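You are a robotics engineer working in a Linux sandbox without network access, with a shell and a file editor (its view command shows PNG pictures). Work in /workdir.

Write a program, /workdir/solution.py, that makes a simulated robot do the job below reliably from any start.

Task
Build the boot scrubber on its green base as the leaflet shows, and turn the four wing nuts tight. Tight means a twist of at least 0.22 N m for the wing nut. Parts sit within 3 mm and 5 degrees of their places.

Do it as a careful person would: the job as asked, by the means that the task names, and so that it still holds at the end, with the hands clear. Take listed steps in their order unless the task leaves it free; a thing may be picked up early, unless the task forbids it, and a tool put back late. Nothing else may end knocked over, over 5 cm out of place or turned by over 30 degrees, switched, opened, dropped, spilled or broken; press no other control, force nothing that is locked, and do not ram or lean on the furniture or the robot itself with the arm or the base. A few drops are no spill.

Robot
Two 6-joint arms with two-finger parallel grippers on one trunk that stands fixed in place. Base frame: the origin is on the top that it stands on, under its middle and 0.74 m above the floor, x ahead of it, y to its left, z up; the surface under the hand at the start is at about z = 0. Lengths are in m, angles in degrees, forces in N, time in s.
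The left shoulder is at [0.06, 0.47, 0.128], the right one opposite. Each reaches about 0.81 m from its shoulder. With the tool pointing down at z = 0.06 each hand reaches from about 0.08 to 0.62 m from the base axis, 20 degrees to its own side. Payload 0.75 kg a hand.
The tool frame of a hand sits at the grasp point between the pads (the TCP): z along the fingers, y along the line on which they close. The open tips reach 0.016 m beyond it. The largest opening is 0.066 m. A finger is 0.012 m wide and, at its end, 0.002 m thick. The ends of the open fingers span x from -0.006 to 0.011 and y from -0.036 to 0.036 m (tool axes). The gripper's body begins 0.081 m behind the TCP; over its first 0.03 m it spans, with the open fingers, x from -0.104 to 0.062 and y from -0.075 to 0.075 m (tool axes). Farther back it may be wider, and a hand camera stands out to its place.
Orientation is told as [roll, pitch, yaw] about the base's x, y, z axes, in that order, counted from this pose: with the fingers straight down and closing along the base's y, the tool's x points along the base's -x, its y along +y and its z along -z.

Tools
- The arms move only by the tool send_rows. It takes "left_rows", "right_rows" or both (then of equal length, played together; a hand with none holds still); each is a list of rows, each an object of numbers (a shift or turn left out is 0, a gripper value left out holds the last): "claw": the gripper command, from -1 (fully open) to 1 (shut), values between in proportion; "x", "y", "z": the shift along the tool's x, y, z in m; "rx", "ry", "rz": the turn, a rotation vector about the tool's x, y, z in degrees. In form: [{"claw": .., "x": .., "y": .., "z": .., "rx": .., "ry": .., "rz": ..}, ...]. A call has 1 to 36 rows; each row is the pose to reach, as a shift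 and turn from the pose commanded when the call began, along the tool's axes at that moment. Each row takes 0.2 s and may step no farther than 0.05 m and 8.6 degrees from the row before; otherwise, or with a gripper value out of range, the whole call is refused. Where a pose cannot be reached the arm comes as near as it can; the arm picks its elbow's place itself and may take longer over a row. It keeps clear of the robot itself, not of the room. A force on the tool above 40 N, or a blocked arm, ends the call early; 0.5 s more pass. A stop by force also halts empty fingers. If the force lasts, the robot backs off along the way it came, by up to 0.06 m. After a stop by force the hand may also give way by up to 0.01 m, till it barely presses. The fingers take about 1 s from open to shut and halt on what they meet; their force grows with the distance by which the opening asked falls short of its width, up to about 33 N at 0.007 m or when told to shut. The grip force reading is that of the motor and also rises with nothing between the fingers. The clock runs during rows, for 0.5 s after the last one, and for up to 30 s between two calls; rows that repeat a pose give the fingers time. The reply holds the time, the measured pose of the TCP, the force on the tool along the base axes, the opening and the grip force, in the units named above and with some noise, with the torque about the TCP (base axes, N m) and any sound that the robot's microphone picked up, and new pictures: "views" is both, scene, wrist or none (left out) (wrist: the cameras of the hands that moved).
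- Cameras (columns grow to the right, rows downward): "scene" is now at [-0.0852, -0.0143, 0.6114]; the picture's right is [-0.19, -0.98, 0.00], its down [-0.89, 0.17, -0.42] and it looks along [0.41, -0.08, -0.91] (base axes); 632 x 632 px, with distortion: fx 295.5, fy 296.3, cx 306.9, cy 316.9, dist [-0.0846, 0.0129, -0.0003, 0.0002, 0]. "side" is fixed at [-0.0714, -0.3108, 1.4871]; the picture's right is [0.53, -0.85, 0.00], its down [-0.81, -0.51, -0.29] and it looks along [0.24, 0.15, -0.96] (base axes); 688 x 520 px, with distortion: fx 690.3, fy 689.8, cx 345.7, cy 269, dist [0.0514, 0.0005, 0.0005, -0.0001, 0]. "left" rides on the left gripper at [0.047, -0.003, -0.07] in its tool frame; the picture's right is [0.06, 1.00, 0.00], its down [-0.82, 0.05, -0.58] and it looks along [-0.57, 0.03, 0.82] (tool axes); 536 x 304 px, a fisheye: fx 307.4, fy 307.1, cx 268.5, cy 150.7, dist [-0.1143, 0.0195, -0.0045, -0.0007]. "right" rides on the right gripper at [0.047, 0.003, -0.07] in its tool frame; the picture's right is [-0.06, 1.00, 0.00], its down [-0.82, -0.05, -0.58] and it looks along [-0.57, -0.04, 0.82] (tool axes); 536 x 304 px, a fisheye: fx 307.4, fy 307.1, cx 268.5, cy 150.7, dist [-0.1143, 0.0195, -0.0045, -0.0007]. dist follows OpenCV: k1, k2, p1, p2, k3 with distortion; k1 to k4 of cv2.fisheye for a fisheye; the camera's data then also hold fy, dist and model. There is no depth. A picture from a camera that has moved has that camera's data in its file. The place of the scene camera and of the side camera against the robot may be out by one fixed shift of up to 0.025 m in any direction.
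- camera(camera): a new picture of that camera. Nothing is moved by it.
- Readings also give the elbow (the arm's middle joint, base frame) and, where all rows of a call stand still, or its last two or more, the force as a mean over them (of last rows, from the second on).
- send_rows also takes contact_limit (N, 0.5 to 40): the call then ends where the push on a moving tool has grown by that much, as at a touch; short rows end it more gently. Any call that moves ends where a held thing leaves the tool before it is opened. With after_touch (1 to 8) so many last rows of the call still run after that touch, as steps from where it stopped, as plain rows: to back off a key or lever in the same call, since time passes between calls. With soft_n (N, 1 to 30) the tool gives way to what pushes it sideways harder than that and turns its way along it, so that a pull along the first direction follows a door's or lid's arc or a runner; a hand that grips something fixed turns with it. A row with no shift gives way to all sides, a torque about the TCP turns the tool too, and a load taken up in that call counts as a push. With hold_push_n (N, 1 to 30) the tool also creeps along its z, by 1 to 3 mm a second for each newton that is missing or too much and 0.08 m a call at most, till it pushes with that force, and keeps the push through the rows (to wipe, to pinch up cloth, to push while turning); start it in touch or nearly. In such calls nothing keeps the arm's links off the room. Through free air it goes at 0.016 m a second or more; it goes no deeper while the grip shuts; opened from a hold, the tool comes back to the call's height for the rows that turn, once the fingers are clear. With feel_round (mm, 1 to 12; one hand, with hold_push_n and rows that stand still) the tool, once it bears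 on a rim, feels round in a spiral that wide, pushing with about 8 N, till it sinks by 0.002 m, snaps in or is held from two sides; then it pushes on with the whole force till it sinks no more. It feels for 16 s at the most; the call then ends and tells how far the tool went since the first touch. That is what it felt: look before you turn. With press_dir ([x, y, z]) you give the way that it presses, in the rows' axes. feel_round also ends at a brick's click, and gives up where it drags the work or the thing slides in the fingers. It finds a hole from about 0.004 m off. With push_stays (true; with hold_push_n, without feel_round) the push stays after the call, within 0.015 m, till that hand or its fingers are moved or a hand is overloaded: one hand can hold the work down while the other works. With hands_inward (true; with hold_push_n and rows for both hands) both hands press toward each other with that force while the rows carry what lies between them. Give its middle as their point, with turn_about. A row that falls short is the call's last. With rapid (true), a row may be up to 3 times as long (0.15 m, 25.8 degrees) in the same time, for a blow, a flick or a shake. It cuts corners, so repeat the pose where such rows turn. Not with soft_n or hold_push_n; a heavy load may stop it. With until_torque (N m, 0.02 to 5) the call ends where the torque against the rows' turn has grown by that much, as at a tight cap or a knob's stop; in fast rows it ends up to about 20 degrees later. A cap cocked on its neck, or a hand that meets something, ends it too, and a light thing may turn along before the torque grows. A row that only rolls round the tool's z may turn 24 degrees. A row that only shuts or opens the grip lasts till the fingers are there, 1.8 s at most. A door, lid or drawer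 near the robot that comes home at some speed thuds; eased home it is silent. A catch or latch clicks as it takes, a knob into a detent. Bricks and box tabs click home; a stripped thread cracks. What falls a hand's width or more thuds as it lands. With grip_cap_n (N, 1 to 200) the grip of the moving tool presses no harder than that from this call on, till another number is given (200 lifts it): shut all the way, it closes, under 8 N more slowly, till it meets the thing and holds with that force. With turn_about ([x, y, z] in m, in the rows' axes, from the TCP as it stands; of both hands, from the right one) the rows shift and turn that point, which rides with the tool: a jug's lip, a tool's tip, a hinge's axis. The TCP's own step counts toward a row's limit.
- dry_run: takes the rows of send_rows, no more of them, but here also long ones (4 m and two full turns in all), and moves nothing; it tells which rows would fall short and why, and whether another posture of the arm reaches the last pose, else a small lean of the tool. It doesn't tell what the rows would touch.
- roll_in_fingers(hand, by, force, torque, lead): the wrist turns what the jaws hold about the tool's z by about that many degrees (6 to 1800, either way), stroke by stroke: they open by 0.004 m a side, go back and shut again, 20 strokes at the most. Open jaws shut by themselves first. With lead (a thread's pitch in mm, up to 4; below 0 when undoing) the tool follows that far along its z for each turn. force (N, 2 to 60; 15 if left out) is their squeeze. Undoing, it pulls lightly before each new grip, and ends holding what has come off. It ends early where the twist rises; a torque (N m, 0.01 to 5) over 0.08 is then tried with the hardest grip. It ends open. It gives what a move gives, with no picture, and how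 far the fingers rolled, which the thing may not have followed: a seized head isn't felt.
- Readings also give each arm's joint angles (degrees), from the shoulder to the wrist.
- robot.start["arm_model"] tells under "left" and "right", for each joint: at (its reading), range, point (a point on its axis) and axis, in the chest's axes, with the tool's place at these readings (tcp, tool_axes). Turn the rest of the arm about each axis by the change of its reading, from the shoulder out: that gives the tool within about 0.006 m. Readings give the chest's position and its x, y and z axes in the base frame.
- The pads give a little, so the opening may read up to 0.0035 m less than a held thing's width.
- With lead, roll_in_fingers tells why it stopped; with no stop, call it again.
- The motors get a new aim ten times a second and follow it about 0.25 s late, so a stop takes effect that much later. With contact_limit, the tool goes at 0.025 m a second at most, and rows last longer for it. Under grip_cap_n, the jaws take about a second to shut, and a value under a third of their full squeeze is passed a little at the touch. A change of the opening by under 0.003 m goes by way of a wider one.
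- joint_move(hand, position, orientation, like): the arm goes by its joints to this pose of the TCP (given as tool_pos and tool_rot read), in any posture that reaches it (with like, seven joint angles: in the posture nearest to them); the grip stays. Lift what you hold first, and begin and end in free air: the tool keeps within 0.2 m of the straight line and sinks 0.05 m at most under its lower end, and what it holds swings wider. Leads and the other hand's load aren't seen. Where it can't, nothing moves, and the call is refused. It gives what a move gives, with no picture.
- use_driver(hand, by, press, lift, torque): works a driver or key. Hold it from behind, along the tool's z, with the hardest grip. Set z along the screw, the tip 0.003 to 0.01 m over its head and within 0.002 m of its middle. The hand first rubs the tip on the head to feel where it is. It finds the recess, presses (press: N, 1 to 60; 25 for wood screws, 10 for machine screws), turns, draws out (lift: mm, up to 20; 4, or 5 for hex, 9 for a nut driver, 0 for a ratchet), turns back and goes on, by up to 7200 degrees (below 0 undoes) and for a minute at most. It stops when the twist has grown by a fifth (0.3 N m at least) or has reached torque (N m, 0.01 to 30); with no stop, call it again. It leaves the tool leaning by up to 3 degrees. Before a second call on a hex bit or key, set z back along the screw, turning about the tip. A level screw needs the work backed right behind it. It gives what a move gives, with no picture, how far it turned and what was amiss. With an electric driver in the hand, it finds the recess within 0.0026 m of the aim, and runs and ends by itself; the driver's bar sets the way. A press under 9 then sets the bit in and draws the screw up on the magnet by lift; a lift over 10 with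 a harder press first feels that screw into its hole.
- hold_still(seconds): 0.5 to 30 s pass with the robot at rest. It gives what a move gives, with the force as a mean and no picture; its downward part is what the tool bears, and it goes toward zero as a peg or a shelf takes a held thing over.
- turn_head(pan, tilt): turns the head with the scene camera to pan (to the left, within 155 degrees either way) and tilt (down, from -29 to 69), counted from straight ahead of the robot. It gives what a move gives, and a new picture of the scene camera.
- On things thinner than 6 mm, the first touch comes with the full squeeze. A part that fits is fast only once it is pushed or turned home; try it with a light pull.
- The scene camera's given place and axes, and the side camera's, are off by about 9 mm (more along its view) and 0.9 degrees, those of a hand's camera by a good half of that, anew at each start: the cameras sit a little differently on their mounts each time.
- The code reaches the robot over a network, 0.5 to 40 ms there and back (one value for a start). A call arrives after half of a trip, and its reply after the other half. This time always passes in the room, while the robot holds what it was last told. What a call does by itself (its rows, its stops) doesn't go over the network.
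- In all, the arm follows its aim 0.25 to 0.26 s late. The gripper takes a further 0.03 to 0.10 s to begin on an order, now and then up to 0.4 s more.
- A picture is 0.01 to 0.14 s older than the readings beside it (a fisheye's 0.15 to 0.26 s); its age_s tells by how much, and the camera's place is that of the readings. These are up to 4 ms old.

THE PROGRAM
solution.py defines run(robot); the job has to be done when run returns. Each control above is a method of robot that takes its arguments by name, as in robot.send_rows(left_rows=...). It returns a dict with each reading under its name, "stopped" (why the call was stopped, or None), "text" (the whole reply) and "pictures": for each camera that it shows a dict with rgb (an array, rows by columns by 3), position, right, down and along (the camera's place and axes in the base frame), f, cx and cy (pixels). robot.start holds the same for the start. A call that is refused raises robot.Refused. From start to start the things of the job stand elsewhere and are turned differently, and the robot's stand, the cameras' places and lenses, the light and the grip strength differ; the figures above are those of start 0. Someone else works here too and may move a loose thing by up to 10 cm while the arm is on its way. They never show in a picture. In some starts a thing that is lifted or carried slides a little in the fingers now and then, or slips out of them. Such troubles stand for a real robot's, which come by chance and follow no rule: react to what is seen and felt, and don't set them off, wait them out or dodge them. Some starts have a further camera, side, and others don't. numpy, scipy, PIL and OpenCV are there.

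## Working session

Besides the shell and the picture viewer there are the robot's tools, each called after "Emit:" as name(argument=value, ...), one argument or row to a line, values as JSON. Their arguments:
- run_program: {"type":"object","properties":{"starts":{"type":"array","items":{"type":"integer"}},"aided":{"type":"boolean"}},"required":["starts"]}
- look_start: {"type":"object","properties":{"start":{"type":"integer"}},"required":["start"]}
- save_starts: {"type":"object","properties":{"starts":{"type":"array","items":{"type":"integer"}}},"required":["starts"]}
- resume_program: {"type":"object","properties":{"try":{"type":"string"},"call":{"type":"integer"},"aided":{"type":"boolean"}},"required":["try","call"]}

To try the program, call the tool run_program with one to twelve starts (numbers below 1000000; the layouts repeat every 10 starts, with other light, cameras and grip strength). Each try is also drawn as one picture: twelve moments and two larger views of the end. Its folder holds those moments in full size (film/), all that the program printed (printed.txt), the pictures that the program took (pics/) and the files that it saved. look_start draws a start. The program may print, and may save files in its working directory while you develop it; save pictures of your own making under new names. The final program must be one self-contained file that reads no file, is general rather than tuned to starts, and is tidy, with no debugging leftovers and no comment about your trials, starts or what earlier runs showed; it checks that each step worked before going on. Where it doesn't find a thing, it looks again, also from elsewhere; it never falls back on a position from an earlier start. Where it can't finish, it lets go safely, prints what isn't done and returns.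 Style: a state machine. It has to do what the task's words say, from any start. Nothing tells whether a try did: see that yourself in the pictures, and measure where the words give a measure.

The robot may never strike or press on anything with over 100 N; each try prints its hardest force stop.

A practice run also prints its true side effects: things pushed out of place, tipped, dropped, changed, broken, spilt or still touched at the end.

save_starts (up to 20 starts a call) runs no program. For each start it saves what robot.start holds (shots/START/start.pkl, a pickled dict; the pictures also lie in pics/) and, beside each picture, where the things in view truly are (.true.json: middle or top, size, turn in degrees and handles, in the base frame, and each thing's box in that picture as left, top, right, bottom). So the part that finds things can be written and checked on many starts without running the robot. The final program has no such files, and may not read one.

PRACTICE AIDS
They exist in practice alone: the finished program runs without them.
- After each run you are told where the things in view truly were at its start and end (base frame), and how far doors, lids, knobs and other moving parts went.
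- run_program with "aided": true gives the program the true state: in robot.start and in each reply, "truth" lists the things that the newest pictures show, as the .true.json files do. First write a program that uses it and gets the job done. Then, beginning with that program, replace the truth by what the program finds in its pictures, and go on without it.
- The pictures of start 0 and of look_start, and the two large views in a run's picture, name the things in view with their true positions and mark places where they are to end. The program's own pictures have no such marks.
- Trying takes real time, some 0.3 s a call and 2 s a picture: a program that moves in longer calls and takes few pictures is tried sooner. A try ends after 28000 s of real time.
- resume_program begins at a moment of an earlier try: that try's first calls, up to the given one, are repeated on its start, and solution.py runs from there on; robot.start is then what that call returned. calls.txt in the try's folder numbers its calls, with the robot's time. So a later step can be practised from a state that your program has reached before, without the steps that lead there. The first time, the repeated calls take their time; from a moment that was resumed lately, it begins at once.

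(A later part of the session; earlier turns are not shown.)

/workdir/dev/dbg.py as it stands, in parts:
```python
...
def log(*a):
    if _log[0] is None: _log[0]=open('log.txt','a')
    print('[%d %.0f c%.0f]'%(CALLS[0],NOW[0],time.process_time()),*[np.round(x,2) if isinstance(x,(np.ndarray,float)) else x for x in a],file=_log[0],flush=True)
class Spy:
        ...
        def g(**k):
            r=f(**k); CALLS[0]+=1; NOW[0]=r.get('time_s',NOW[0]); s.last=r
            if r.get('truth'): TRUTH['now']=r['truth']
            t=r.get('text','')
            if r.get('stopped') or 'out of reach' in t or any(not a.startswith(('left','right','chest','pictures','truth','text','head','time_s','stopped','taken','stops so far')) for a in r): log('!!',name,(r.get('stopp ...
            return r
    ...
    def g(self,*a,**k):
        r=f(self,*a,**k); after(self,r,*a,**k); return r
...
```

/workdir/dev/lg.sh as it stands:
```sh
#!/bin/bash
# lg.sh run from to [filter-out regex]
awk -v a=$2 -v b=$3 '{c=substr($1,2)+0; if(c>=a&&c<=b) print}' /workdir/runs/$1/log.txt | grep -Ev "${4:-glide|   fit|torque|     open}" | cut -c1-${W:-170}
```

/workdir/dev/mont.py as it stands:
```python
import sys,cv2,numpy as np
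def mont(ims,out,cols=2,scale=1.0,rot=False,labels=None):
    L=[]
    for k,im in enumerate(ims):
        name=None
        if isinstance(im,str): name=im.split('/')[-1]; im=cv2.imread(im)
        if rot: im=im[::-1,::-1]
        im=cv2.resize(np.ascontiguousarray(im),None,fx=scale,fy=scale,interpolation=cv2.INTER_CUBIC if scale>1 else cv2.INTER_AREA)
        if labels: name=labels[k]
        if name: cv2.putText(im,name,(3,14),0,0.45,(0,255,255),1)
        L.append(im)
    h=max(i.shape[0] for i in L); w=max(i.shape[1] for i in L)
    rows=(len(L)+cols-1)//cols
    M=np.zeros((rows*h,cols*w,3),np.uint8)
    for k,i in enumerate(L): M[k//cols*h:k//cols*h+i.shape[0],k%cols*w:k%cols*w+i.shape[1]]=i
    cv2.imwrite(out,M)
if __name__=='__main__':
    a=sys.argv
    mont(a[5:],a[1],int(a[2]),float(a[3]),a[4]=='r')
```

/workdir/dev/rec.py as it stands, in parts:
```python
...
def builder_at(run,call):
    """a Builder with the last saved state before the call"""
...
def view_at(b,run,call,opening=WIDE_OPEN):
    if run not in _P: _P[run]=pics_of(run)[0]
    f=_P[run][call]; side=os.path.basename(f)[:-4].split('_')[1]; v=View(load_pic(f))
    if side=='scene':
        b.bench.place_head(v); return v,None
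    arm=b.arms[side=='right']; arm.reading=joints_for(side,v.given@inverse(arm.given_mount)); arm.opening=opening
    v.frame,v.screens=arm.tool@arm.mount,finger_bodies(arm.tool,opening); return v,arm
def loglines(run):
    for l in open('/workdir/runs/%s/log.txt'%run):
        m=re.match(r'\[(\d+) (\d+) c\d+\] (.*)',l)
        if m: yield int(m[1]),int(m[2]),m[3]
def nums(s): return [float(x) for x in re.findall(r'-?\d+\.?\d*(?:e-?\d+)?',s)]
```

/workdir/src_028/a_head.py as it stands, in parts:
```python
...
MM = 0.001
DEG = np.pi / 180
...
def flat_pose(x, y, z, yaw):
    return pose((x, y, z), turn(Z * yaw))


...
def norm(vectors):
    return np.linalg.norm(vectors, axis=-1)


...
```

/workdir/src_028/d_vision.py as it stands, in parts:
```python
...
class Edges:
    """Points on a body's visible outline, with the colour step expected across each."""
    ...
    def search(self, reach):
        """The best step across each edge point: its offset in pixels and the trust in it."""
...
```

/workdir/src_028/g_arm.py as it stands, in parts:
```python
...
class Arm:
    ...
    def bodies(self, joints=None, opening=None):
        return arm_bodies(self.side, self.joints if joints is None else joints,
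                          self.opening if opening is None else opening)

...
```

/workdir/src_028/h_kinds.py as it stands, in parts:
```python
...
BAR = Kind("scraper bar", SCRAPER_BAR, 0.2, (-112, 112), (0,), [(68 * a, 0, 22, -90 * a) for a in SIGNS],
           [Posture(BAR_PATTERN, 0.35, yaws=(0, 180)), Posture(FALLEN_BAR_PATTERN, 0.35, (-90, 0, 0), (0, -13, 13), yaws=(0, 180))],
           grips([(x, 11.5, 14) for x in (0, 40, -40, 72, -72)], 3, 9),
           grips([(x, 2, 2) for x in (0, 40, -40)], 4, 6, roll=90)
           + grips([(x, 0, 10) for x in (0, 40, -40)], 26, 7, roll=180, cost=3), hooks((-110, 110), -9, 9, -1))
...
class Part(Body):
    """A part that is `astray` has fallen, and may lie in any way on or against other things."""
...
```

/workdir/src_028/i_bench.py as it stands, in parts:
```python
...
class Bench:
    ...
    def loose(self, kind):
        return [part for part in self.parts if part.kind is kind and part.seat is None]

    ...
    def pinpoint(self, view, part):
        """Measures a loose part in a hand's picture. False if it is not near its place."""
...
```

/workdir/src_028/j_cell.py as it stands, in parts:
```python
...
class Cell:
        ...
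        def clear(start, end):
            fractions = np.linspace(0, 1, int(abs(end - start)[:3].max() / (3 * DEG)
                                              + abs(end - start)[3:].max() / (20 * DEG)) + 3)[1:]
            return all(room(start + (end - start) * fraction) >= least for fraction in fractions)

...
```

View /workdir/v/a.jpg

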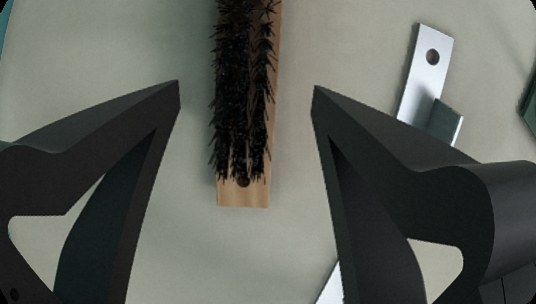

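```bash
cd /workdir; W=170 dev/lg.sh 028_start74 243 262 "register|measure_held" | cut -c1-170; echo -----; W=170 dev/lg.sh 028_start79 222 250 "register|measure_held" | cut -c1-170; echo ----;  W=170 dev/lg.sh 028_start71 617 626 "register|measure_held" | cut -c1-170; cat src/k_plan.py
```

```text
[243 549 c56]      glide l z 178.3 err [ 0.   1.1 -0.6  0.2 -0.1 -0. ] F [-0.2, -0.3, -3.2] o 17.5 
[245 549 c57]    fit d245_8_verify.jpg 115/122 77/134 88/96 42/69 36/37 34/36 0/0 147/171 28/28 11/28 11/11 11/13 | 0.0 0.1 -0.6 0.1 0.0 -0.1 | -0.2 -0.1 -0.1 0.0 0.0 0.1
[245 549 c57] == count_in
[245 549 c57] == choose
[245 549 c57] == inspect left scraper bar seat None tilt 8 at [644. 275.   0.] 128 to [440. 350.]
[247 557 c57]   go_and_see l True
[248 557 c58]    fit d248_9_try_posture.jpg 140/292 | -0.1 -0.2 -0.8 -0.0 -0.1 0.2
[248 557 c58]    fit d248_0_try_posture.jpg 237/305 | 0.5 0.8 -1.3 -0.0 0.1 0.2
[248 557 c58]   pinpoint True [630.6 267.   -1.3] -45.8
[248 557 c58] == grasp left scraper bar seat 1 tilt 8 at [631. 267.  -1.] -46 to [388.  46.]
[250 563 c58]    fit d250_1_still_there.jpg 147/154 | 2.7 -0.5 0.6 -0.0 -0.0 -0.1
[250 563 c58]   still_there True
[251 564 c58]      glide l z 70.0 err [-0.   0.9  0.   0.1 -0.1  0.2] F [-8.9, 2.4, -0.6] o 21.4 
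[252 567 c58]      glide l z 35.4 err [-0.9  1.2 -1.8 -0.1  0.4 -0.1] F [-1.9, 0.8, 0.7] o 21.4 
[253 569 c58]      glide l z 30.4 err [ 0.5 -0.5  0.3  0.  -0.2 -0.1] F [-3.6, 1.5, 1.1] o 21.4 
[254 570 c58]      open l 0.0 -> 3.5
[254 570 c58] SETBACK grasp Setback('a pose is out of reach') 
[254 570 c58] == recover
[255 572 c58]      glide l z 51.2 err [ 0.7 -0.8  4.2 -0.2 -0.6 -0.1] F [7.3, -1.6, -2.8] o 3.5 
[256 575 c58]      glide l z 75.5 err [-1.9  0.2 -0.2 -0.1  0.3  0. ] F [7.9, -2.8, -2.6] o 3.5 
[256 575 c58] == lay_down
[258 582 c58]      glide l z 36.0 err [-0.4 -0.9  0.   0.1  0.1 -0.1] F [0.4, -0.6, 1.3] o 3.5 
[259 584 c58]      glide l z 30.0 err [ 0.1 -1.6  1.9  0.1 -0.2 -0.1] F [-0.2, -1.2, 7.0] o 3.5 
[260 585 c58]      open l 21.0 -> 21.4
[261 587 c58]      glide l z 85.1 err [-0.6  1.1 -1.   0.3  0.5  0.3] F [-0.6, -1.0, -3.7] o 21.4 
[261 587 c58] == choose
[261 587 c58] == review
-----
[223 473 c50]    fit d223_3_track_base.jpg 123/137 20/20 18/21 16/16 20/20 | -0.1 0.2 0.0 -0.0 -0.0 -0.1
[223 473 c50]   track_base True [316.77  51.85   2.43] 0.29
[225 478 c51] stock sid(339,-156) sid(274,-255) cov(311,-327) cov(311,-388) scr(461,383) scr(599,324) spa(259,-446) spa(593,63) spa(466,16) win(507,63) win(495,111) win(3
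[225 478 c51] == inspect left scraper bar seat 0 tilt 0 at [462. 384.   0.] 91 to [249.  52.]
[226 485 c51]   go_and_see l True
[227 485 c51]    fit d227_4_try_posture.jpg 163/337 | -0.5 -0.8 -1.1 -0.2 -0.0 0.0
[227 485 c52]    fit d227_5_try_posture.jpg 160/311 | 0.6 1.0 -0.8 0.1 0.1 0.1
[227 485 c52]   pinpoint True [457.8 378.8  -0.8] -90.0
[227 485 c52] == grasp left scraper bar seat 0 tilt 0 at [458. 379.  -1.] -90 to [249.  52.]
[229 491 c52]    fit d229_6_still_there.jpg 69/174 | 0.6 -0.0 0.0 0.0 0.0 0.2
[229 491 c52]   still_there True
[230 493 c52]      glide l z 69.2 err [ 1.7 -0.9 -0.4  0.1 -0.2  0. ] F [1.3, 0.1, 1.1] o 21.4 
[231 494 c52]      glide l z 69.2 err [ 0.3 -0.3  0.  -0.1 -0.2 -0.1] F [4.6, -2.1, -1.6] o 21.4 
[232 497 c52]      glide l z 34.2 err [ 0.3  0.4  1.7 -0.2 -0.4  0.1] F [0.2, -0.3, 1.4] o 21.4 
[233 499 c52]      glide l z 29.2 err [-0.6  0.6  0.3 -0.  -0.   0.1] F [-0.2, 1.0, 1.5] o 21.4 
[234 500 c52]      open l 0.0 -> 0.0
[234 500 c52] SETBACK grasp Setback('the fingers did not close on the scraper bar') 
[234 500 c52] == recover
[235 501 c52]      open l 8.0 -> 8.0
[236 503 c52]      glide l z 48.6 err [-0.7  0.3 -1.   0.2  0.1 -0. ] F [0.4, 0.3, -2.7] o 8.0 
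[237 505 c52]      glide l z 67.6 err [-0.5 -0.1  0.  -0.   0.  -0.1] F [0.2, -0.4, -2.0] o 8.0 
[237 505 c52] == choose
[237 505 c52] == review
[240 515 c53]    fit d240_7_track_base.jpg 119/137 20/20 17/21 16/16 20/20 | -0.1 -0.1 0.0 -0.0 -0.0 -0.0
[240 515 c53]   track_base True [316.7   51.76   2.43] 0.25
[240 515 c53] == choose
[241 517 c55]    fit d241_8_track_base.jpg 121/137 20/20 16/21 16/16 20/20 | -0.0 0.1 0.0 0.0 -0.0 -0.0
[241 517 c55]   track_base True [316.69  51.81   2.43] 0.24
[243 522 c56] stock sid(331,-156) sid(274,-255) cov(313,-327) cov(311,-388) scr(461,379) scr(599,324) spa(259,-444) spa(593,63) spa(466,16) win(503,63) win(495,107) win(3
[243 522 c56] == inspect left scraper bar seat 0 tilt 0 at [461. 380.   0.] 89 to [249.  52.]
[244 529 c56]   go_and_see l True
[245 529 c56]    fit d245_9_try_posture.jpg 216/337 | 0.3 -0.8 -1.0 0.2 -0.1 0.5
[245 529 c56]    fit d245_0_try_posture.jpg 167/314 | -0.2 0.1 -0.9 0.1 0.1 0.2
[245 529 c56]   pinpoint True [458.2 378.9  -1. ] 90.4
[245 529 c56] == grasp left scraper bar seat 0 tilt 0 at [458. 379.  -1.] 90 to [249.  52.]
[247 534 c57]    fit d247_1_still_there.jpg 136/176 | -0.1 -0.8 0.1 -0.0 0.0 -0.4
[247 534 c57]   still_there True
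[248 536 c57]      glide l z 69.1 err [ 0.1 -0.2  0.   0.2 -0.1  0.2] F [0.3, -0.3, 1.6] o 20.8 
[249 539 c57]      glide l z 34.1 err [ 0.6 -0.2  0.3  0.1 -0.2 -0.2] F [-0.3, -0.3, 2.1] o 20.8 
[250 540 c57]      glide l z 29.1 err [ 0.3 -0.7  0.1  0.   0.2 -0.1] F [-0.6, -0.5, 1.1] o 20.8 
----
[617 1307 c99]    fit d617_7_still_there.jpg 105/122 | 0.2 0.1 0.1 0.0 -0.0 -0.1
[617 1307 c99]    agree 0.95 still_there
[617 1307 c99]   still_there True
[618 1308 c99]      glide l z 56.7 err [ 0.2  0.1 -0.1 -0.3 -0.   0.1] F [-1.2, -1.0, 1.9] o 39.4 
[619 1311 c100]      glide l z 21.7 err [ 0.2  0.4 -0.1  0.4  0.   0.1] F [0.1, -1.2, 1.1] o 39.4 
[620 1313 c100]      glide l z 16.7 err [0.5 0.1 2.6 0.4 0.  0.1] F [-0.2, -0.2, 2.2] o 39.4 
[621 1314 c100]      glide l z 16.7 err [0.3 0.9 2.3 0.5 0.  0.1] F [0.7, -1.4, 0.2] o 39.4 
[622 1316 c100]      glide l z 16.7 err [0.4 1.6 0.7 0.6 0.  0.1] F [-0.2, -1.6, 0.7] o 39.4 
[623 1317 c100] !! send_rows  {} ['left hand out of reach, approached as far as the arm can']
[623 1317 c100]      glide l z 16.7 err [0.4 1.8 0.5 0.7 0.  0.1] F [0.5, -1.2, 0.6] o 39.4 
[624 1318 c100]      open l 0.0 -> 26.8
[626 1321 c100]      glide l z 82.2 err [-0.4  0.2 -3.8 -0.1 -0.  -0.4] F [0.4, -0.7, -3.5] o 26.8 
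[626 1321 c100] == bring
# ---------------------------------------------------------------- choosing the next move

FIRST_TWIST, LAST_TWIST = -140 * DEG, 150 * DEG


class Move:
    """One arm takes a part with a grip to a target pose: a seat on the base, or a spot on the table."""

    def __init__(self, arm, part, grip, target, seat=None, clearing=None, pull=None):
        """`clearing` is a part that this one lies in the way of. With a `pull` it is only drawn that way."""
        self.arm, self.part, self.grip, self.target, self.seat = arm, part, grip, target, seat
        self.clearing, self.pull, self.engaged = clearing, pull, False


class Planner:
    def __init__(self, cell):
        self.cell, self.bench = cell, cell.bench
        self.failed_grips = []

    def hand_room(self, arm, crowd, tools, opening):
        """The least room that the hand has at the poses; below zero if one is out of reach."""
        palms = np.array([backed_off(tool, 0.1)[:3, 3] for tool in tools]) - SHOULDERS[arm.side]
        if not all(map(arm.reaches, tools)) or ((norm(palms[:, :2]) < 0.175) & (palms[:, 2] < 0.03)).any():
            return -1.0
        return min(crowd.clearance(arm.bodies(joints_for(arm.side, tool), opening)[3:], 8 * MM) for tool in tools)

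    def can_take(self, arm, crowd, frame, grip):
        tool = frame @ grip.tool
        if any(norm(gap(tool, failed) * (1, 1, 1, 0.1, 0.1, 0.1)) < 0.012 for failed in self.failed_grips):
            return False
        return self.hand_room(arm, crowd, [tool, backed_off(tool)], grip.opening) > 2.5 * MM

    def hover_height(self, kind, target):
        """How far over its seat a part is brought before it is lowered."""
        return max(kind.peg, 0.05) + 0.014 + FEET - target[2, 3]

    def seatings(self, arm, part, grip, crowd):
        """Where the arm can best set a part held with the grip: (cost, seat, target), or None."""
        kind, found = part.kind, []
        strays = Crowd([other for other in self.bench.strays() if other is not part])
        for seat, spin in itertools.product(self.bench.free_seats(kind), kind.turns):
            target = self.bench.seat_frame(kind, seat) @ spin
            tools = [raised(target @ grip.tool, height) for height in (0, self.hover_height(kind, target))]
            if kind is NUT:
                tools = needed = [arm.leaned(tool) for tool in tools]
            else:
                needed = [tools[0]] + [rocked(raised(tools[1], 0.005), sign * 3 * DEG) for sign in SIGNS]
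            if all(map(arm.reaches, needed)):
                joints = joints_for(arm.side, tools[1])
                stretch = max(0, 45 * DEG - joints[2]) / (10 * DEG)
                twist = joints[5] - arm.offsets[5] - (FIRST_TWIST if kind is NUT else 0)
                found.append((stretch + abs(twist) / (90 * DEG), seat, target, tools))
        for cost, seat, target, tools in sorted(found, key=lambda entry: entry[0]):
            room = self.hand_room(arm, crowd, tools, grip.width + 4 * MM)
            way = [Body(kind.solids, raised(target, height)) for height in np.arange(0, 0.11, 0.02)]
            if room > (3 * MM if kind is SPACER else 0) and strays.clearance(way, 2 * MM) > MM:
                return cost, seat, target
        return None

    def widest_release(self, arm, grip):
        """How far the fingers can open where they are, and on their way up."""
        crowd, tools = Crowd(self.cell.obstacles(arm)), [arm.tool, raised(arm.tool, 0.03)]
        openings = grip.width + np.array([14, 9, 4]) * MM
        return next((opening for opening in openings
                     if crowd.clearance([body for tool in tools for body in finger_bodies(tool, opening)]) > 1.5 * MM),
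                    openings[-1])

    def direct_grips(self, kind):
        return [grip for grip in kind.grips if grip.tilt <= (0 if kind is NUT else 17 * DEG)]

    def direct(self, parts, arms):
        """The best move that takes one of the parts straight to a seat, or None."""
        best = (np.inf, None)
        for part, arm in itertools.product(parts, arms):
            crowd = Crowd(self.cell.obstacles(arm, part))
            for grip in self.direct_grips(part.kind) if part.upright else ():
                tool = part.frame @ grip.tool
                if grip.cost >= best[0] or not arm.reaches(tool):
                    continue
                cost = grip.cost + abs(joints_for(arm.side, tool)[5]) / (150 * DEG)
                if cost < best[0] and self.can_take(arm, crowd, part.frame, grip):
                    seating = self.seatings(arm, part, grip, crowd)
                    if seating and cost + seating[0] < best[0]:
                        best = cost + seating[0], Move(arm, part, grip, seating[2], seating[1])
        return best[1]

    def spot_for(self, arm, part, grip, onward=True, away_from=None):
        """A pose on the table where the arm can put the part, and from where it can go on to a seat."""
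        crowds = {each: Crowd(self.cell.obstacles(each, part)) for each in self.cell.arms}
        things = Crowd(self.bench.bodies(part) + ROOM + [each.bodies()[0] for each in self.cell.arms])
        takers = [(each, hold) for each in self.cell.arms for hold in self.direct_grips(part.kind)[:12]
                  if onward and self.seatings(each, part, hold, crowds[each])]
        spots, room = self.bench.free_spots()
        stretch = [norm(spots - SHOULDERS[each.side]) for each in {arm, *(each for each, _ in takers[:1])}]
        cost = np.maximum(np.max(stretch, 0), 0.42) + 0.2 * norm(spots - part.frame[:3, 3]) - np.minimum(room, 0.08)
        if away_from is not None:
            cost += norm(spots - away_from.frame[:3, 3]) < 0.2
        lean, tool = grip.lean, grip.lean @ grip.tool
        for spot in spots[np.argsort(cost)[:250 if grip in part.kind.rescues else 70]]:
            frames = [flat_pose(*spot, yaw) for yaw in np.arange(0, 360, 22.5) * DEG]
            frames = [frame for frame in frames if arm.reaches(frame @ tool, 5 * DEG)]
            for frame in sorted(frames, key=lambda frame: abs(joints_for(arm.side, frame @ tool)[3:] * (1, 0, 1)).sum()):
                if (things.clearance([Body(part.solids, frame), Body(part.solids, frame @ lean)], 0.02) >= 0.018
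                        and self.can_take(arm, crowds[arm], frame @ lean, grip)
                        and (not onward or any(each.reaches(frame @ hold.tool, 9 * DEG)
                                               and self.can_take(each, crowds[each], frame, hold)
                                               for each, hold in takers))):
                    return frame @ lean
        return None

    def relay(self, parts, arms, clearing=None):
        """A move that brings one of the parts to a better place on the table, or None."""
        takes = [(grip.cost + abs(joints_for(arm.side, part.frame @ grip.tool)[5]) / (150 * DEG), arm, part, grip)
                 for part, arm in itertools.product(parts, arms) for grip in part.grips
                 if arm.reaches(part.frame @ grip.tool)]
        crowds = {(arm, part): Crowd(self.cell.obstacles(arm, part)) for part in parts for arm in arms}
        possible = (take[1:] for take in sorted(takes, key=lambda take: take[0])
                    if self.can_take(take[1], crowds[take[1:3]], take[2].frame, take[3]))
        for arm, part, grip in itertools.islice(possible, 4):
            target = self.spot_for(arm, part, grip, clearing is None, clearing)
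            if target is None and (part.astray or not part.upright):
                target = self.spot_for(arm, part, grip, False)
            if target is not None:
                return Move(arm, part, grip, target, clearing=clearing)
        return None

    def clear_way(self, parts, arms):
        """A move that takes away a loose part which keeps the hands from one of the parts, or None."""
        for part, other in itertools.product(parts, self.bench.parts):
            if other is not part and other.seat is None and Crowd([other]).clearance([part], 0.06) < 0.06:
                crowds = {arm: Crowd([body for body in self.cell.obstacles(arm, part) if body is not other])
                          for arm in arms}
                if any(arm.reaches(part.frame @ grip.tool) and self.can_take(arm, crowds[arm], part.frame, grip)
                       for arm in arms for grip in part.grips):
                    move = self.relay([other], self.cell.arms, part)
                    if move:
                        return move
        return None

    def drag(self, parts, arms):
        """A move that draws one end of a part, which lies too far away to be gripped, toward a shoulder."""
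        for length, part, arm in itertools.product((0.09, 0.06, 0.035), parts, arms):
            if not part.upright or norm(part.frame[:2, 3] - SHOULDERS[arm.side][:2]) < 0.55:
                continue
            crowd, things = Crowd(self.cell.obstacles(arm, part)), Crowd(self.bench.bodies(part) + ROOM)
            for grip in sorted(part.kind.draws, key=lambda grip: grip.tilt):
                tool = part.frame @ grip.tool
                pull = -unit(tool[:3, 2] * (1, 1, 0)) * length
                end = np.sign(grip.tool[0, 3]) * abs(part.kind.holes).max()
                pivot = pose(carry(part.frame, -0.6 * end * X))
                swing = np.cross(part.frame[:3, 0], pull)[2] / (1.6 * end)
                frames = [pivot @ flat_pose(0, 0, 0, swing * done) @ inverse(pivot) @ part.frame for done in (0.5, 1)]
                if (self.hand_room(arm, crowd, [raised(tool, 0.04), tool, pose(pull) @ tool], 0) > MM
                        and things.clearance([Body(part.solids, frame) for frame in frames], 0.01) > 5 * MM):
                    return Move(arm, part, grip, frames[1], pull=pull)
        return None

    def best_move(self, parts, arms, clearing=None):
        """Parts on or close to the base go first: what is built there would soon be in the hand's way."""
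        if clearing is not None:
            return self.relay(parts, arms, clearing)
        close = [part for part in parts if Crowd([self.bench.base]).clearance([part], 0.05) < 0.05]
        ways = [(way, close) for way in (self.direct, self.relay) if len(close) < len(parts)]
        ways += [(way, parts) for way in (self.direct, self.relay, self.clear_way, self.drag)]
        return next(filter(None, (way(some, arms) for way, some in ways)), None)
```

```bash
cd /workdir; python3 - <<'EOF'
import cv2,numpy as np,glob
d='/workdir/runs/028_start79/'
ims=[cv2.imread(d+f) for f in ('d227_4_try_posture.jpg','d227_5_try_posture.jpg','d245_9_try_posture.jpg','d229_6_still_there.jpg')]
cv2.imwrite('/workdir/v/a.jpg',np.vstack([np.hstack(ims[:2]),np.hstack(ims[2:])]))
EOF
cat > dev/t63.py <<'EOF'
from rec import *
for d in sorted(glob.glob('/workdir/runs/02[0248]_start*')):
    run=os.path.basename(d)
    if not os.path.exists(d+'/log.txt'): continue
    bar=False; out=[]
    for c,t,s in loglines(run):
        if s.startswith('== '):
            bar='scraper' in s; P=[]
        m=re.search(r'(try_posture|still_there).jpg (\d+)/(\d+)',s)
        if bar and m:
            v=int(m[2])/(int(m[3])+3)
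            if m[1]=='try_posture': P.append(v); last=P
            else: out.append('%s>%.2f'%('/'.join('%.2f'%x for x in sorted(last)[::-1][:2]),v))
    print(run[1:3],run[-2:],' '.join(out))
EOF
cd dev; python3 t63.py | column -c 200
```

```text
bash: column: command not found
Traceback (most recent call last):
  File "/workdir/dev/t63.py", line 13, in <module>
    else: out.append('%s>%.2f'%('/'.join('%.2f'%x for x in sorted(last)[::-1][:2]),v))
                                                                  ^^^^
NameError: name 'last' is not defined. Did you mean: 'cast'?
```

View /workdir/v/a.jpg

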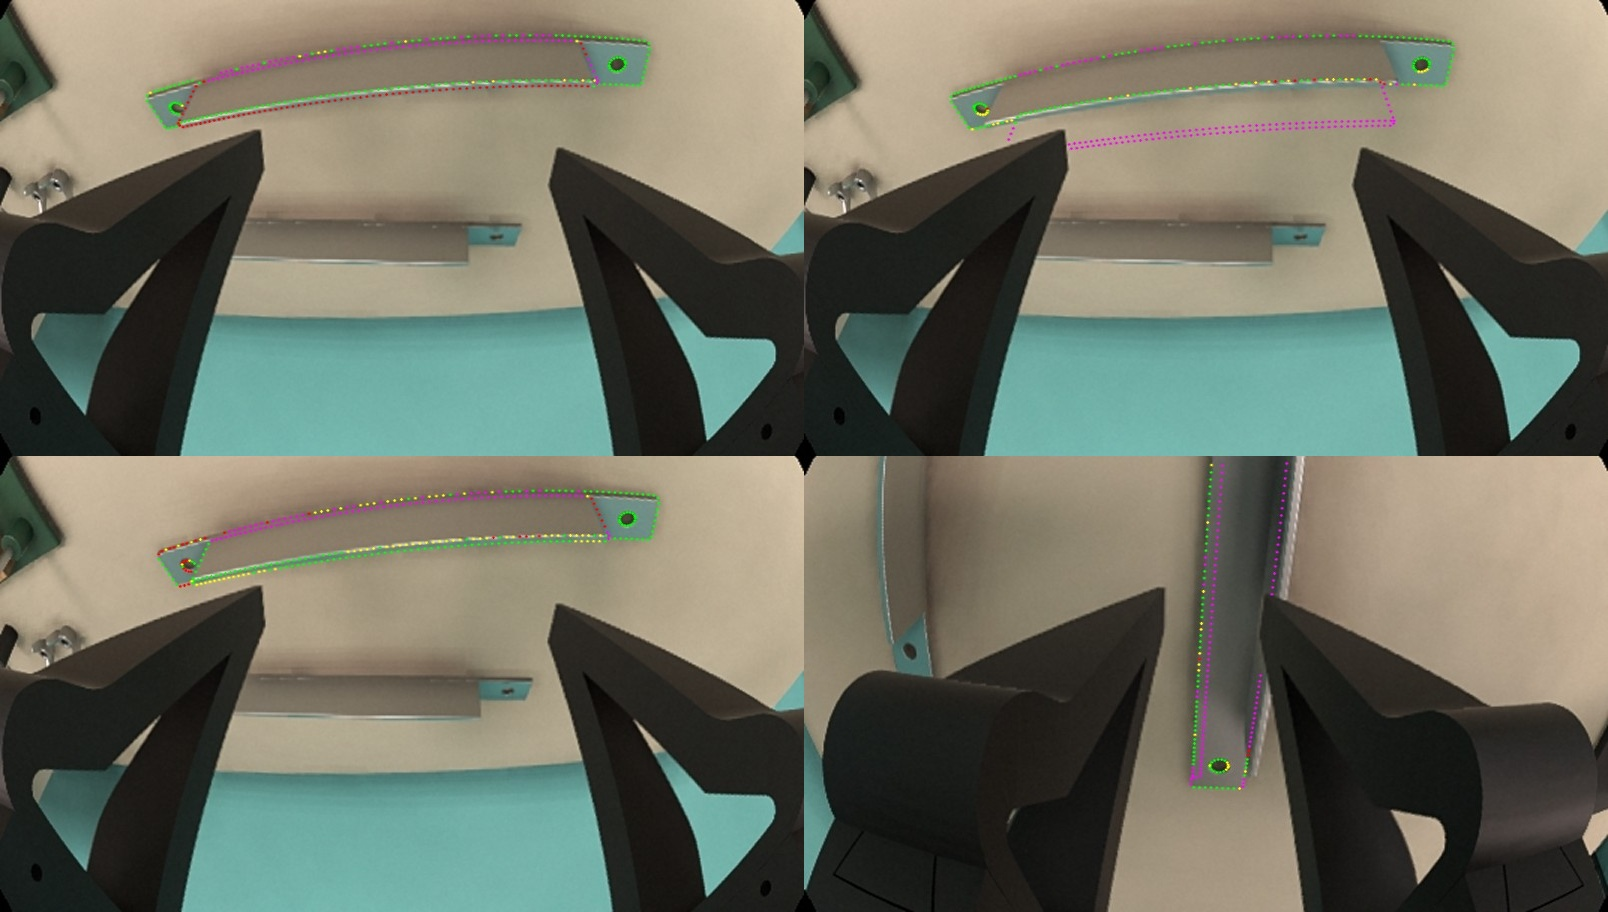

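```bash
cd /workdir/dev; cat lib.py; cat > t63.py <<'EOF'
from rec import *
import lib
orig=Bench.try_posture; T=[]
def tp(self,view,part,posture,flat):
    s,f=orig(self,view,part,posture,flat); trial=Part(part.kind,f); e=Edges(view,trial,self.bodies(part)+[trial]); o,t=e.search(3)
    T.append((s,e.weight@(t>0.25)/(e.weight.sum()+3),e.weight@np.exp(-0.5*(o/1.5)**2)*1 if 0 else e.weight@((t>0.25)*np.exp(-0.5*(o/1.5)**2))/(e.weight.sum()+3))); return s,f
Bench.try_posture=tp
for d in sorted(glob.glob('/workdir/runs/02[28]_start*')):
    run=os.path.basename(d); out=[]; want=None
    for c,t,s in loglines(run):
        if s.startswith('== '): want=nums(s.split(' at ')[1])[:2] if s.startswith('== inspect') and 'scraper' in s else None
        if want and s.startswith('  pinpoint True'):
            b=builder_at(run,c); v,arm=view_at(b,run,c); parts=b.bench.loose(BAR)
            if not parts: continue
            p=min(parts,key=lambda p:norm(p.frame[:2,3]*1e3-want)); p.frame=flat_pose(*np.array(nums(s)[:2])*MM,0,nums(s)[3]*DEG); T.clear(); b.bench.pinpoint(v,p)
            if len(T)>1:
                T.sort(reverse=True); out.append('%.2f/%.2f %.2f/%.2f %.2f/%.2f |'%tuple(np.array(T[:2]).T.ravel()))
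    print(run[1:3],run[-2:],*out)
EOF
python3 t63.py
```

```text
import glob,pickle,os,sys,json,time
SRC=os.environ.get('SRC','/workdir/src')
def source(upto='z'):
    return ''.join(open(f).read() for f in sorted(glob.glob(SRC+'/[a-z]_*.py')) if os.path.basename(f)[0]<=upto)
for _f in sorted(glob.glob(SRC+'/[a-z]_*.py')): exec(compile(open(_f).read(),_f,'exec'))
np.set_printoptions(precision=3,suppress=True,linewidth=170)
from mont import mont
def draw(view,bodies,scene,scale=2,reach=2,crop=None,gamma=1.0):
    im=np.clip((view.rgb[...,::-1]/255)**gamma*255,0,255).astype(np.uint8)
    im=cv2.resize(im,None,fx=scale,fy=scale,interpolation=cv2.INTER_CUBIC)
    for b in bodies:
        e=Edges(view,b,scene)
        if not len(e.points): continue
        off,tr=e.search(reach)
        for p,o,t in zip(e.pixels,off,tr):
            c=(0,255,0) if t>0.25 and abs(o)<0.5 else (0,255,255) if t>0.25 and abs(o)<1 else (0,0,255) if t>0.25 else (255,0,255)
            q=(p+0.5)*scale-0.5
            cv2.circle(im,(int(q[0]*8),int(q[1]*8)),8,c,-1,cv2.LINE_AA,3)
    if crop is not None:
        x0,y0,x1,y1=[max(0,int(c*scale)) for c in crop]; im=im[y0:y1,x0:x1]
    return im
R0=np.diag([-1.,1,-1])
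def tool(r,side): return pose(r[side+'_tool_pos'],Rotation.from_euler('xyz',r[side+'_tool_rot'],degrees=True).as_matrix()@R0)
PAL=np.array([(200,200,200),(0,160,0),(60,140,220),(0,0,0),(0,0,255),(0,255,255),(80,80,80),(255,0,255),(255,255,255),(255,120,0),(255,120,0),(255,120,0)],np.uint8)
def pics_of(run):
    """my call counter -> picture file"""
    d='/workdir/runs/'+run; files=sorted((f for f in glob.glob(d+'/pics/*.png') if not os.path.basename(f).startswith('000')),key=lambda f:int(os.path.basename(f).split('_')[0]))
    calls=[int(l.split()[0]) for l in open(d+'/calls.txt') if l.split()[-1] in('camera','turn_head')]
    return dict(zip(calls,files)),len(calls),len(files)
def load_pic(f):
    p=json.load(open(f[:-4]+'.json')); p['rgb']=cv2.imread(f)[...,::-1]; return p
22 50
22 51 0.72/0.23 0.84/0.34 0.68/0.26 | 0.65/0.24 0.82/0.28 0.68/0.26 |
22 52 0.65/0.37 0.85/0.38 0.68/0.37 | 0.57/0.24 0.83/0.32 0.68/0.27 |
22 53 0.62/0.23 0.81/0.28 0.67/0.25 | 0.67/0.23 0.81/0.32 0.68/0.26 |
22 54 0.66/0.22 0.80/0.26 0.66/0.24 | 0.49/0.27 0.81/0.34 0.65/0.30 | 0.67/0.30 0.75/0.38 0.66/0.32 | 0.55/0.32 0.74/0.41 0.59/0.34 |
22 55 0.58/0.24 0.81/0.47 0.69/0.29 | 0.61/0.37 0.94/0.42 0.78/0.39 |
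22 56 0.63/0.55 0.76/0.63 0.69/0.56 | 0.55/0.23 0.67/0.31 0.60/0.25 | 0.72/0.29 0.76/0.38 0.71/0.33 |
22 57 0.76/0.38 0.98/0.42 0.83/0.39 |
22 58
22 59 0.71/0.25 0.84/0.48 0.68/0.33 | 0.63/0.26 0.85/0.30 0.67/0.27 |
28 70 0.69/0.25 0.70/0.41 0.67/0.30 | 0.70/0.26 0.80/0.30 0.71/0.28 | 0.58/0.29 0.79/0.41 0.65/0.34 | 0.73/0.27 0.82/0.32 0.73/0.29 |
28 71 0.62/0.25 0.82/0.29 0.68/0.27 | 0.63/0.25 0.83/0.29 0.69/0.26 |
28 72 0.56/0.22 0.83/0.34 0.65/0.26 | 0.59/0.26 0.84/0.30 0.68/0.27 |
28 73 0.59/0.23 0.79/0.25 0.65/0.24 | 0.63/0.25 0.81/0.28 0.69/0.26 |
28 74 0.66/0.49 0.79/0.53 0.65/0.49 | 0.76/0.44 0.80/0.54 0.75/0.48 | 0.67/0.33 0.77/0.49 0.67/0.38 |
28 75 0.49/0.42 0.72/0.45 0.61/0.42 | 0.77/0.42 0.96/0.50 0.85/0.44 |
28 76 0.62/0.37 0.99/0.41 0.84/0.38 | 0.72/0.31 0.81/0.44 0.73/0.37 |
28 77 0.77/0.37 0.98/0.44 0.81/0.40 | 0.70/0.41 0.76/0.44 0.70/0.42 |
28 78 0.65/0.44 0.84/0.47 0.68/0.45 | 0.66/0.48 0.80/0.59 0.68/0.52 | 0.69/0.23 0.82/0.59 0.74/0.33 | 0.65/0.21 0.82/0.27 0.73/0.22 |
28 79 0.64/0.51 0.72/0.53 0.65/0.50 | 0.66/0.53 0.73/0.54 0.66/0.52 | 0.63/0.24 0.83/0.43 0.67/0.28 |
```

```bash
cd /workdir/dev; cat > t64.py <<'EOF'
from rec import *
ok=[]
for d in sorted(glob.glob('/workdir/runs/0[12][0-9]_start*')):
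    run=os.path.basename(d)
    if not os.path.exists(d+'/log.txt') or int(run[:3])<16: continue
    L=list(loglines(run))
    for i,(c,t,s) in enumerate(L):
        if s.startswith('  held'): h=nums(s)
        if s.startswith('== start_nut'):
            j=next((j for j in range(i+1,len(L)) if L[j][2].startswith('== ')),None)
            if j is None: continue
            nxt=L[j][2].split()[1]; G=[nums(l) for _,_,l in L[i:j] if 'glide' in l]
            if not G: continue
            if nxt=='run_down': ok.append((round(6+G[0][3],1),round(float(np.hypot(h[4],h[5])))))
            else: print(run,c,nxt,'tilt %.1f z %.1f'%(np.hypot(h[4],h[5]),h[3]),'rise',[round(p+g[3],1) for p,g in zip((6,20),G)],[g[7:10] for g in G])
print(sorted(ok)[::-1][:25],len(ok),np.median([o[0] for o in ok]))
EOF
python3 t64.py
```

```text
020_start30 1205 align tilt 1.7 z 14.4 rise [6.2, 19.6] [[1.0, -0.1, -2.4], [0.4, 0.3, -2.7]]
020_start30 1224 align tilt 0.2 z 4.6 rise [5.0, 18.7] [[0.2, 0.0, -2.4], [0.0, 0.5, -2.5]]
020_start30 1448 align tilt 0.4 z 21.0 rise [9.7, 24.2] [[0.6, -0.7, -2.7], [-0.7, -0.6, -2.9]]
020_start30 1518 align tilt 0.5 z 21.4 rise [7.6, 20.5] [[-0.7, -0.9, -2.9], [0.5, 0.3, -3.3]]
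020_start30 1627 align tilt 0.8 z 17.6 rise [8.6, 22.6] [[0.2, -0.6, -3.6], [-1.1, -1.6, -2.6]]
020_start34 907 align tilt 3.8 z 23.7 rise [8.8, 21.2] [[-0.5, -1.0, -3.1], [0.1, -0.2, -3.6]]
020_start34 1029 align tilt 2.5 z 16.9 rise [7.5, 20.4] [[0.7, 1.0, -2.6], [0.7, -0.5, -1.8]]
020_start39 739 align tilt 1.1 z 19.5 rise [4.1, 17.6] [[0.0, 0.3, -2.6], [-0.9, -0.7, -2.6]]
020_start39 763 align tilt 0.5 z 17.2 rise [4.8, 15.3] [[-1.7, -1.4, -2.0], [-0.1, -0.5, -3.1]]
024_start63 1271 align tilt 0.3 z 8.4 rise [0.1, 14.3] [[-5.1, 5.7, -2.4], [-5.4, 8.5, -2.2]]
024_start69 892 align tilt 0.5 z 10.9 rise [6.5, 21.2] [[0.4, -0.5, -2.7], [-0.2, 1.0, -2.4]]
024_start69 1065 align tilt 0.5 z 6.9 rise [5.1, 19.0] [[0.9, -0.9, -1.8], [0.1, 0.5, -2.5]]
024_start69 1083 align tilt 0.7 z 7.2 rise [7.0, 21.0] [[0.8, -1.1, -2.9], [0.4, -1.1, -2.3]]
024_start69 1101 align tilt 0.7 z 8.8 rise [6.2, 19.3] [[-0.5, -0.5, -1.0], [0.9, 0.9, -1.8]]
024_start69 1121 align tilt 0.1 z 8.8 rise [4.7, 20.7] [[0.0, -0.6, -2.6], [1.1, -0.2, -1.1]]
024_start69 1139 align tilt 0.7 z 8.5 rise [5.1, 19.1] [[0.0, -0.3, -1.3], [0.8, -0.5, -2.4]]
024_start69 1157 align tilt 0.5 z 7.9 rise [5.7, 19.2] [[-0.2, -0.8, -3.0], [0.2, -1.2, -2.3]]
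024_start69 1473 align tilt 0.5 z 10.6 rise [4.2, 19.9] [[-0.1, 0.3, -2.6], [1.1, -0.1, -2.9]]
028_start73 977 align tilt 1.6 z 10.1 rise [6.5, 18.7] [[-5.9, 8.9, -3.0], [-2.6, 3.3, -1.2]]
028_start77 1145 align tilt 7.6 z 7.5 rise [3.5, 9.3] [[-6.5, 8.2, -3.0], [-2.3, 4.2, -1.8]]
[(2.1, 2), (1.8, 0), (1.7, 2), (1.4, 2), (1.2, 2), (1.0, 0), (0.9, 2), (0.9, 2), (0.8, 1), (0.8, 0), (0.7, 2), (0.6, 2), (0.5, 4), (0.5, 3), (0.5, 2), (0.5, 2), (0.5, 2), (0.5, 2), (0.5, 1), (0.5, 1), (0.5, 1), (0.4, 5), (0.4, 2), (0.4, 1), (0.4, 1)] 79 0.3
```

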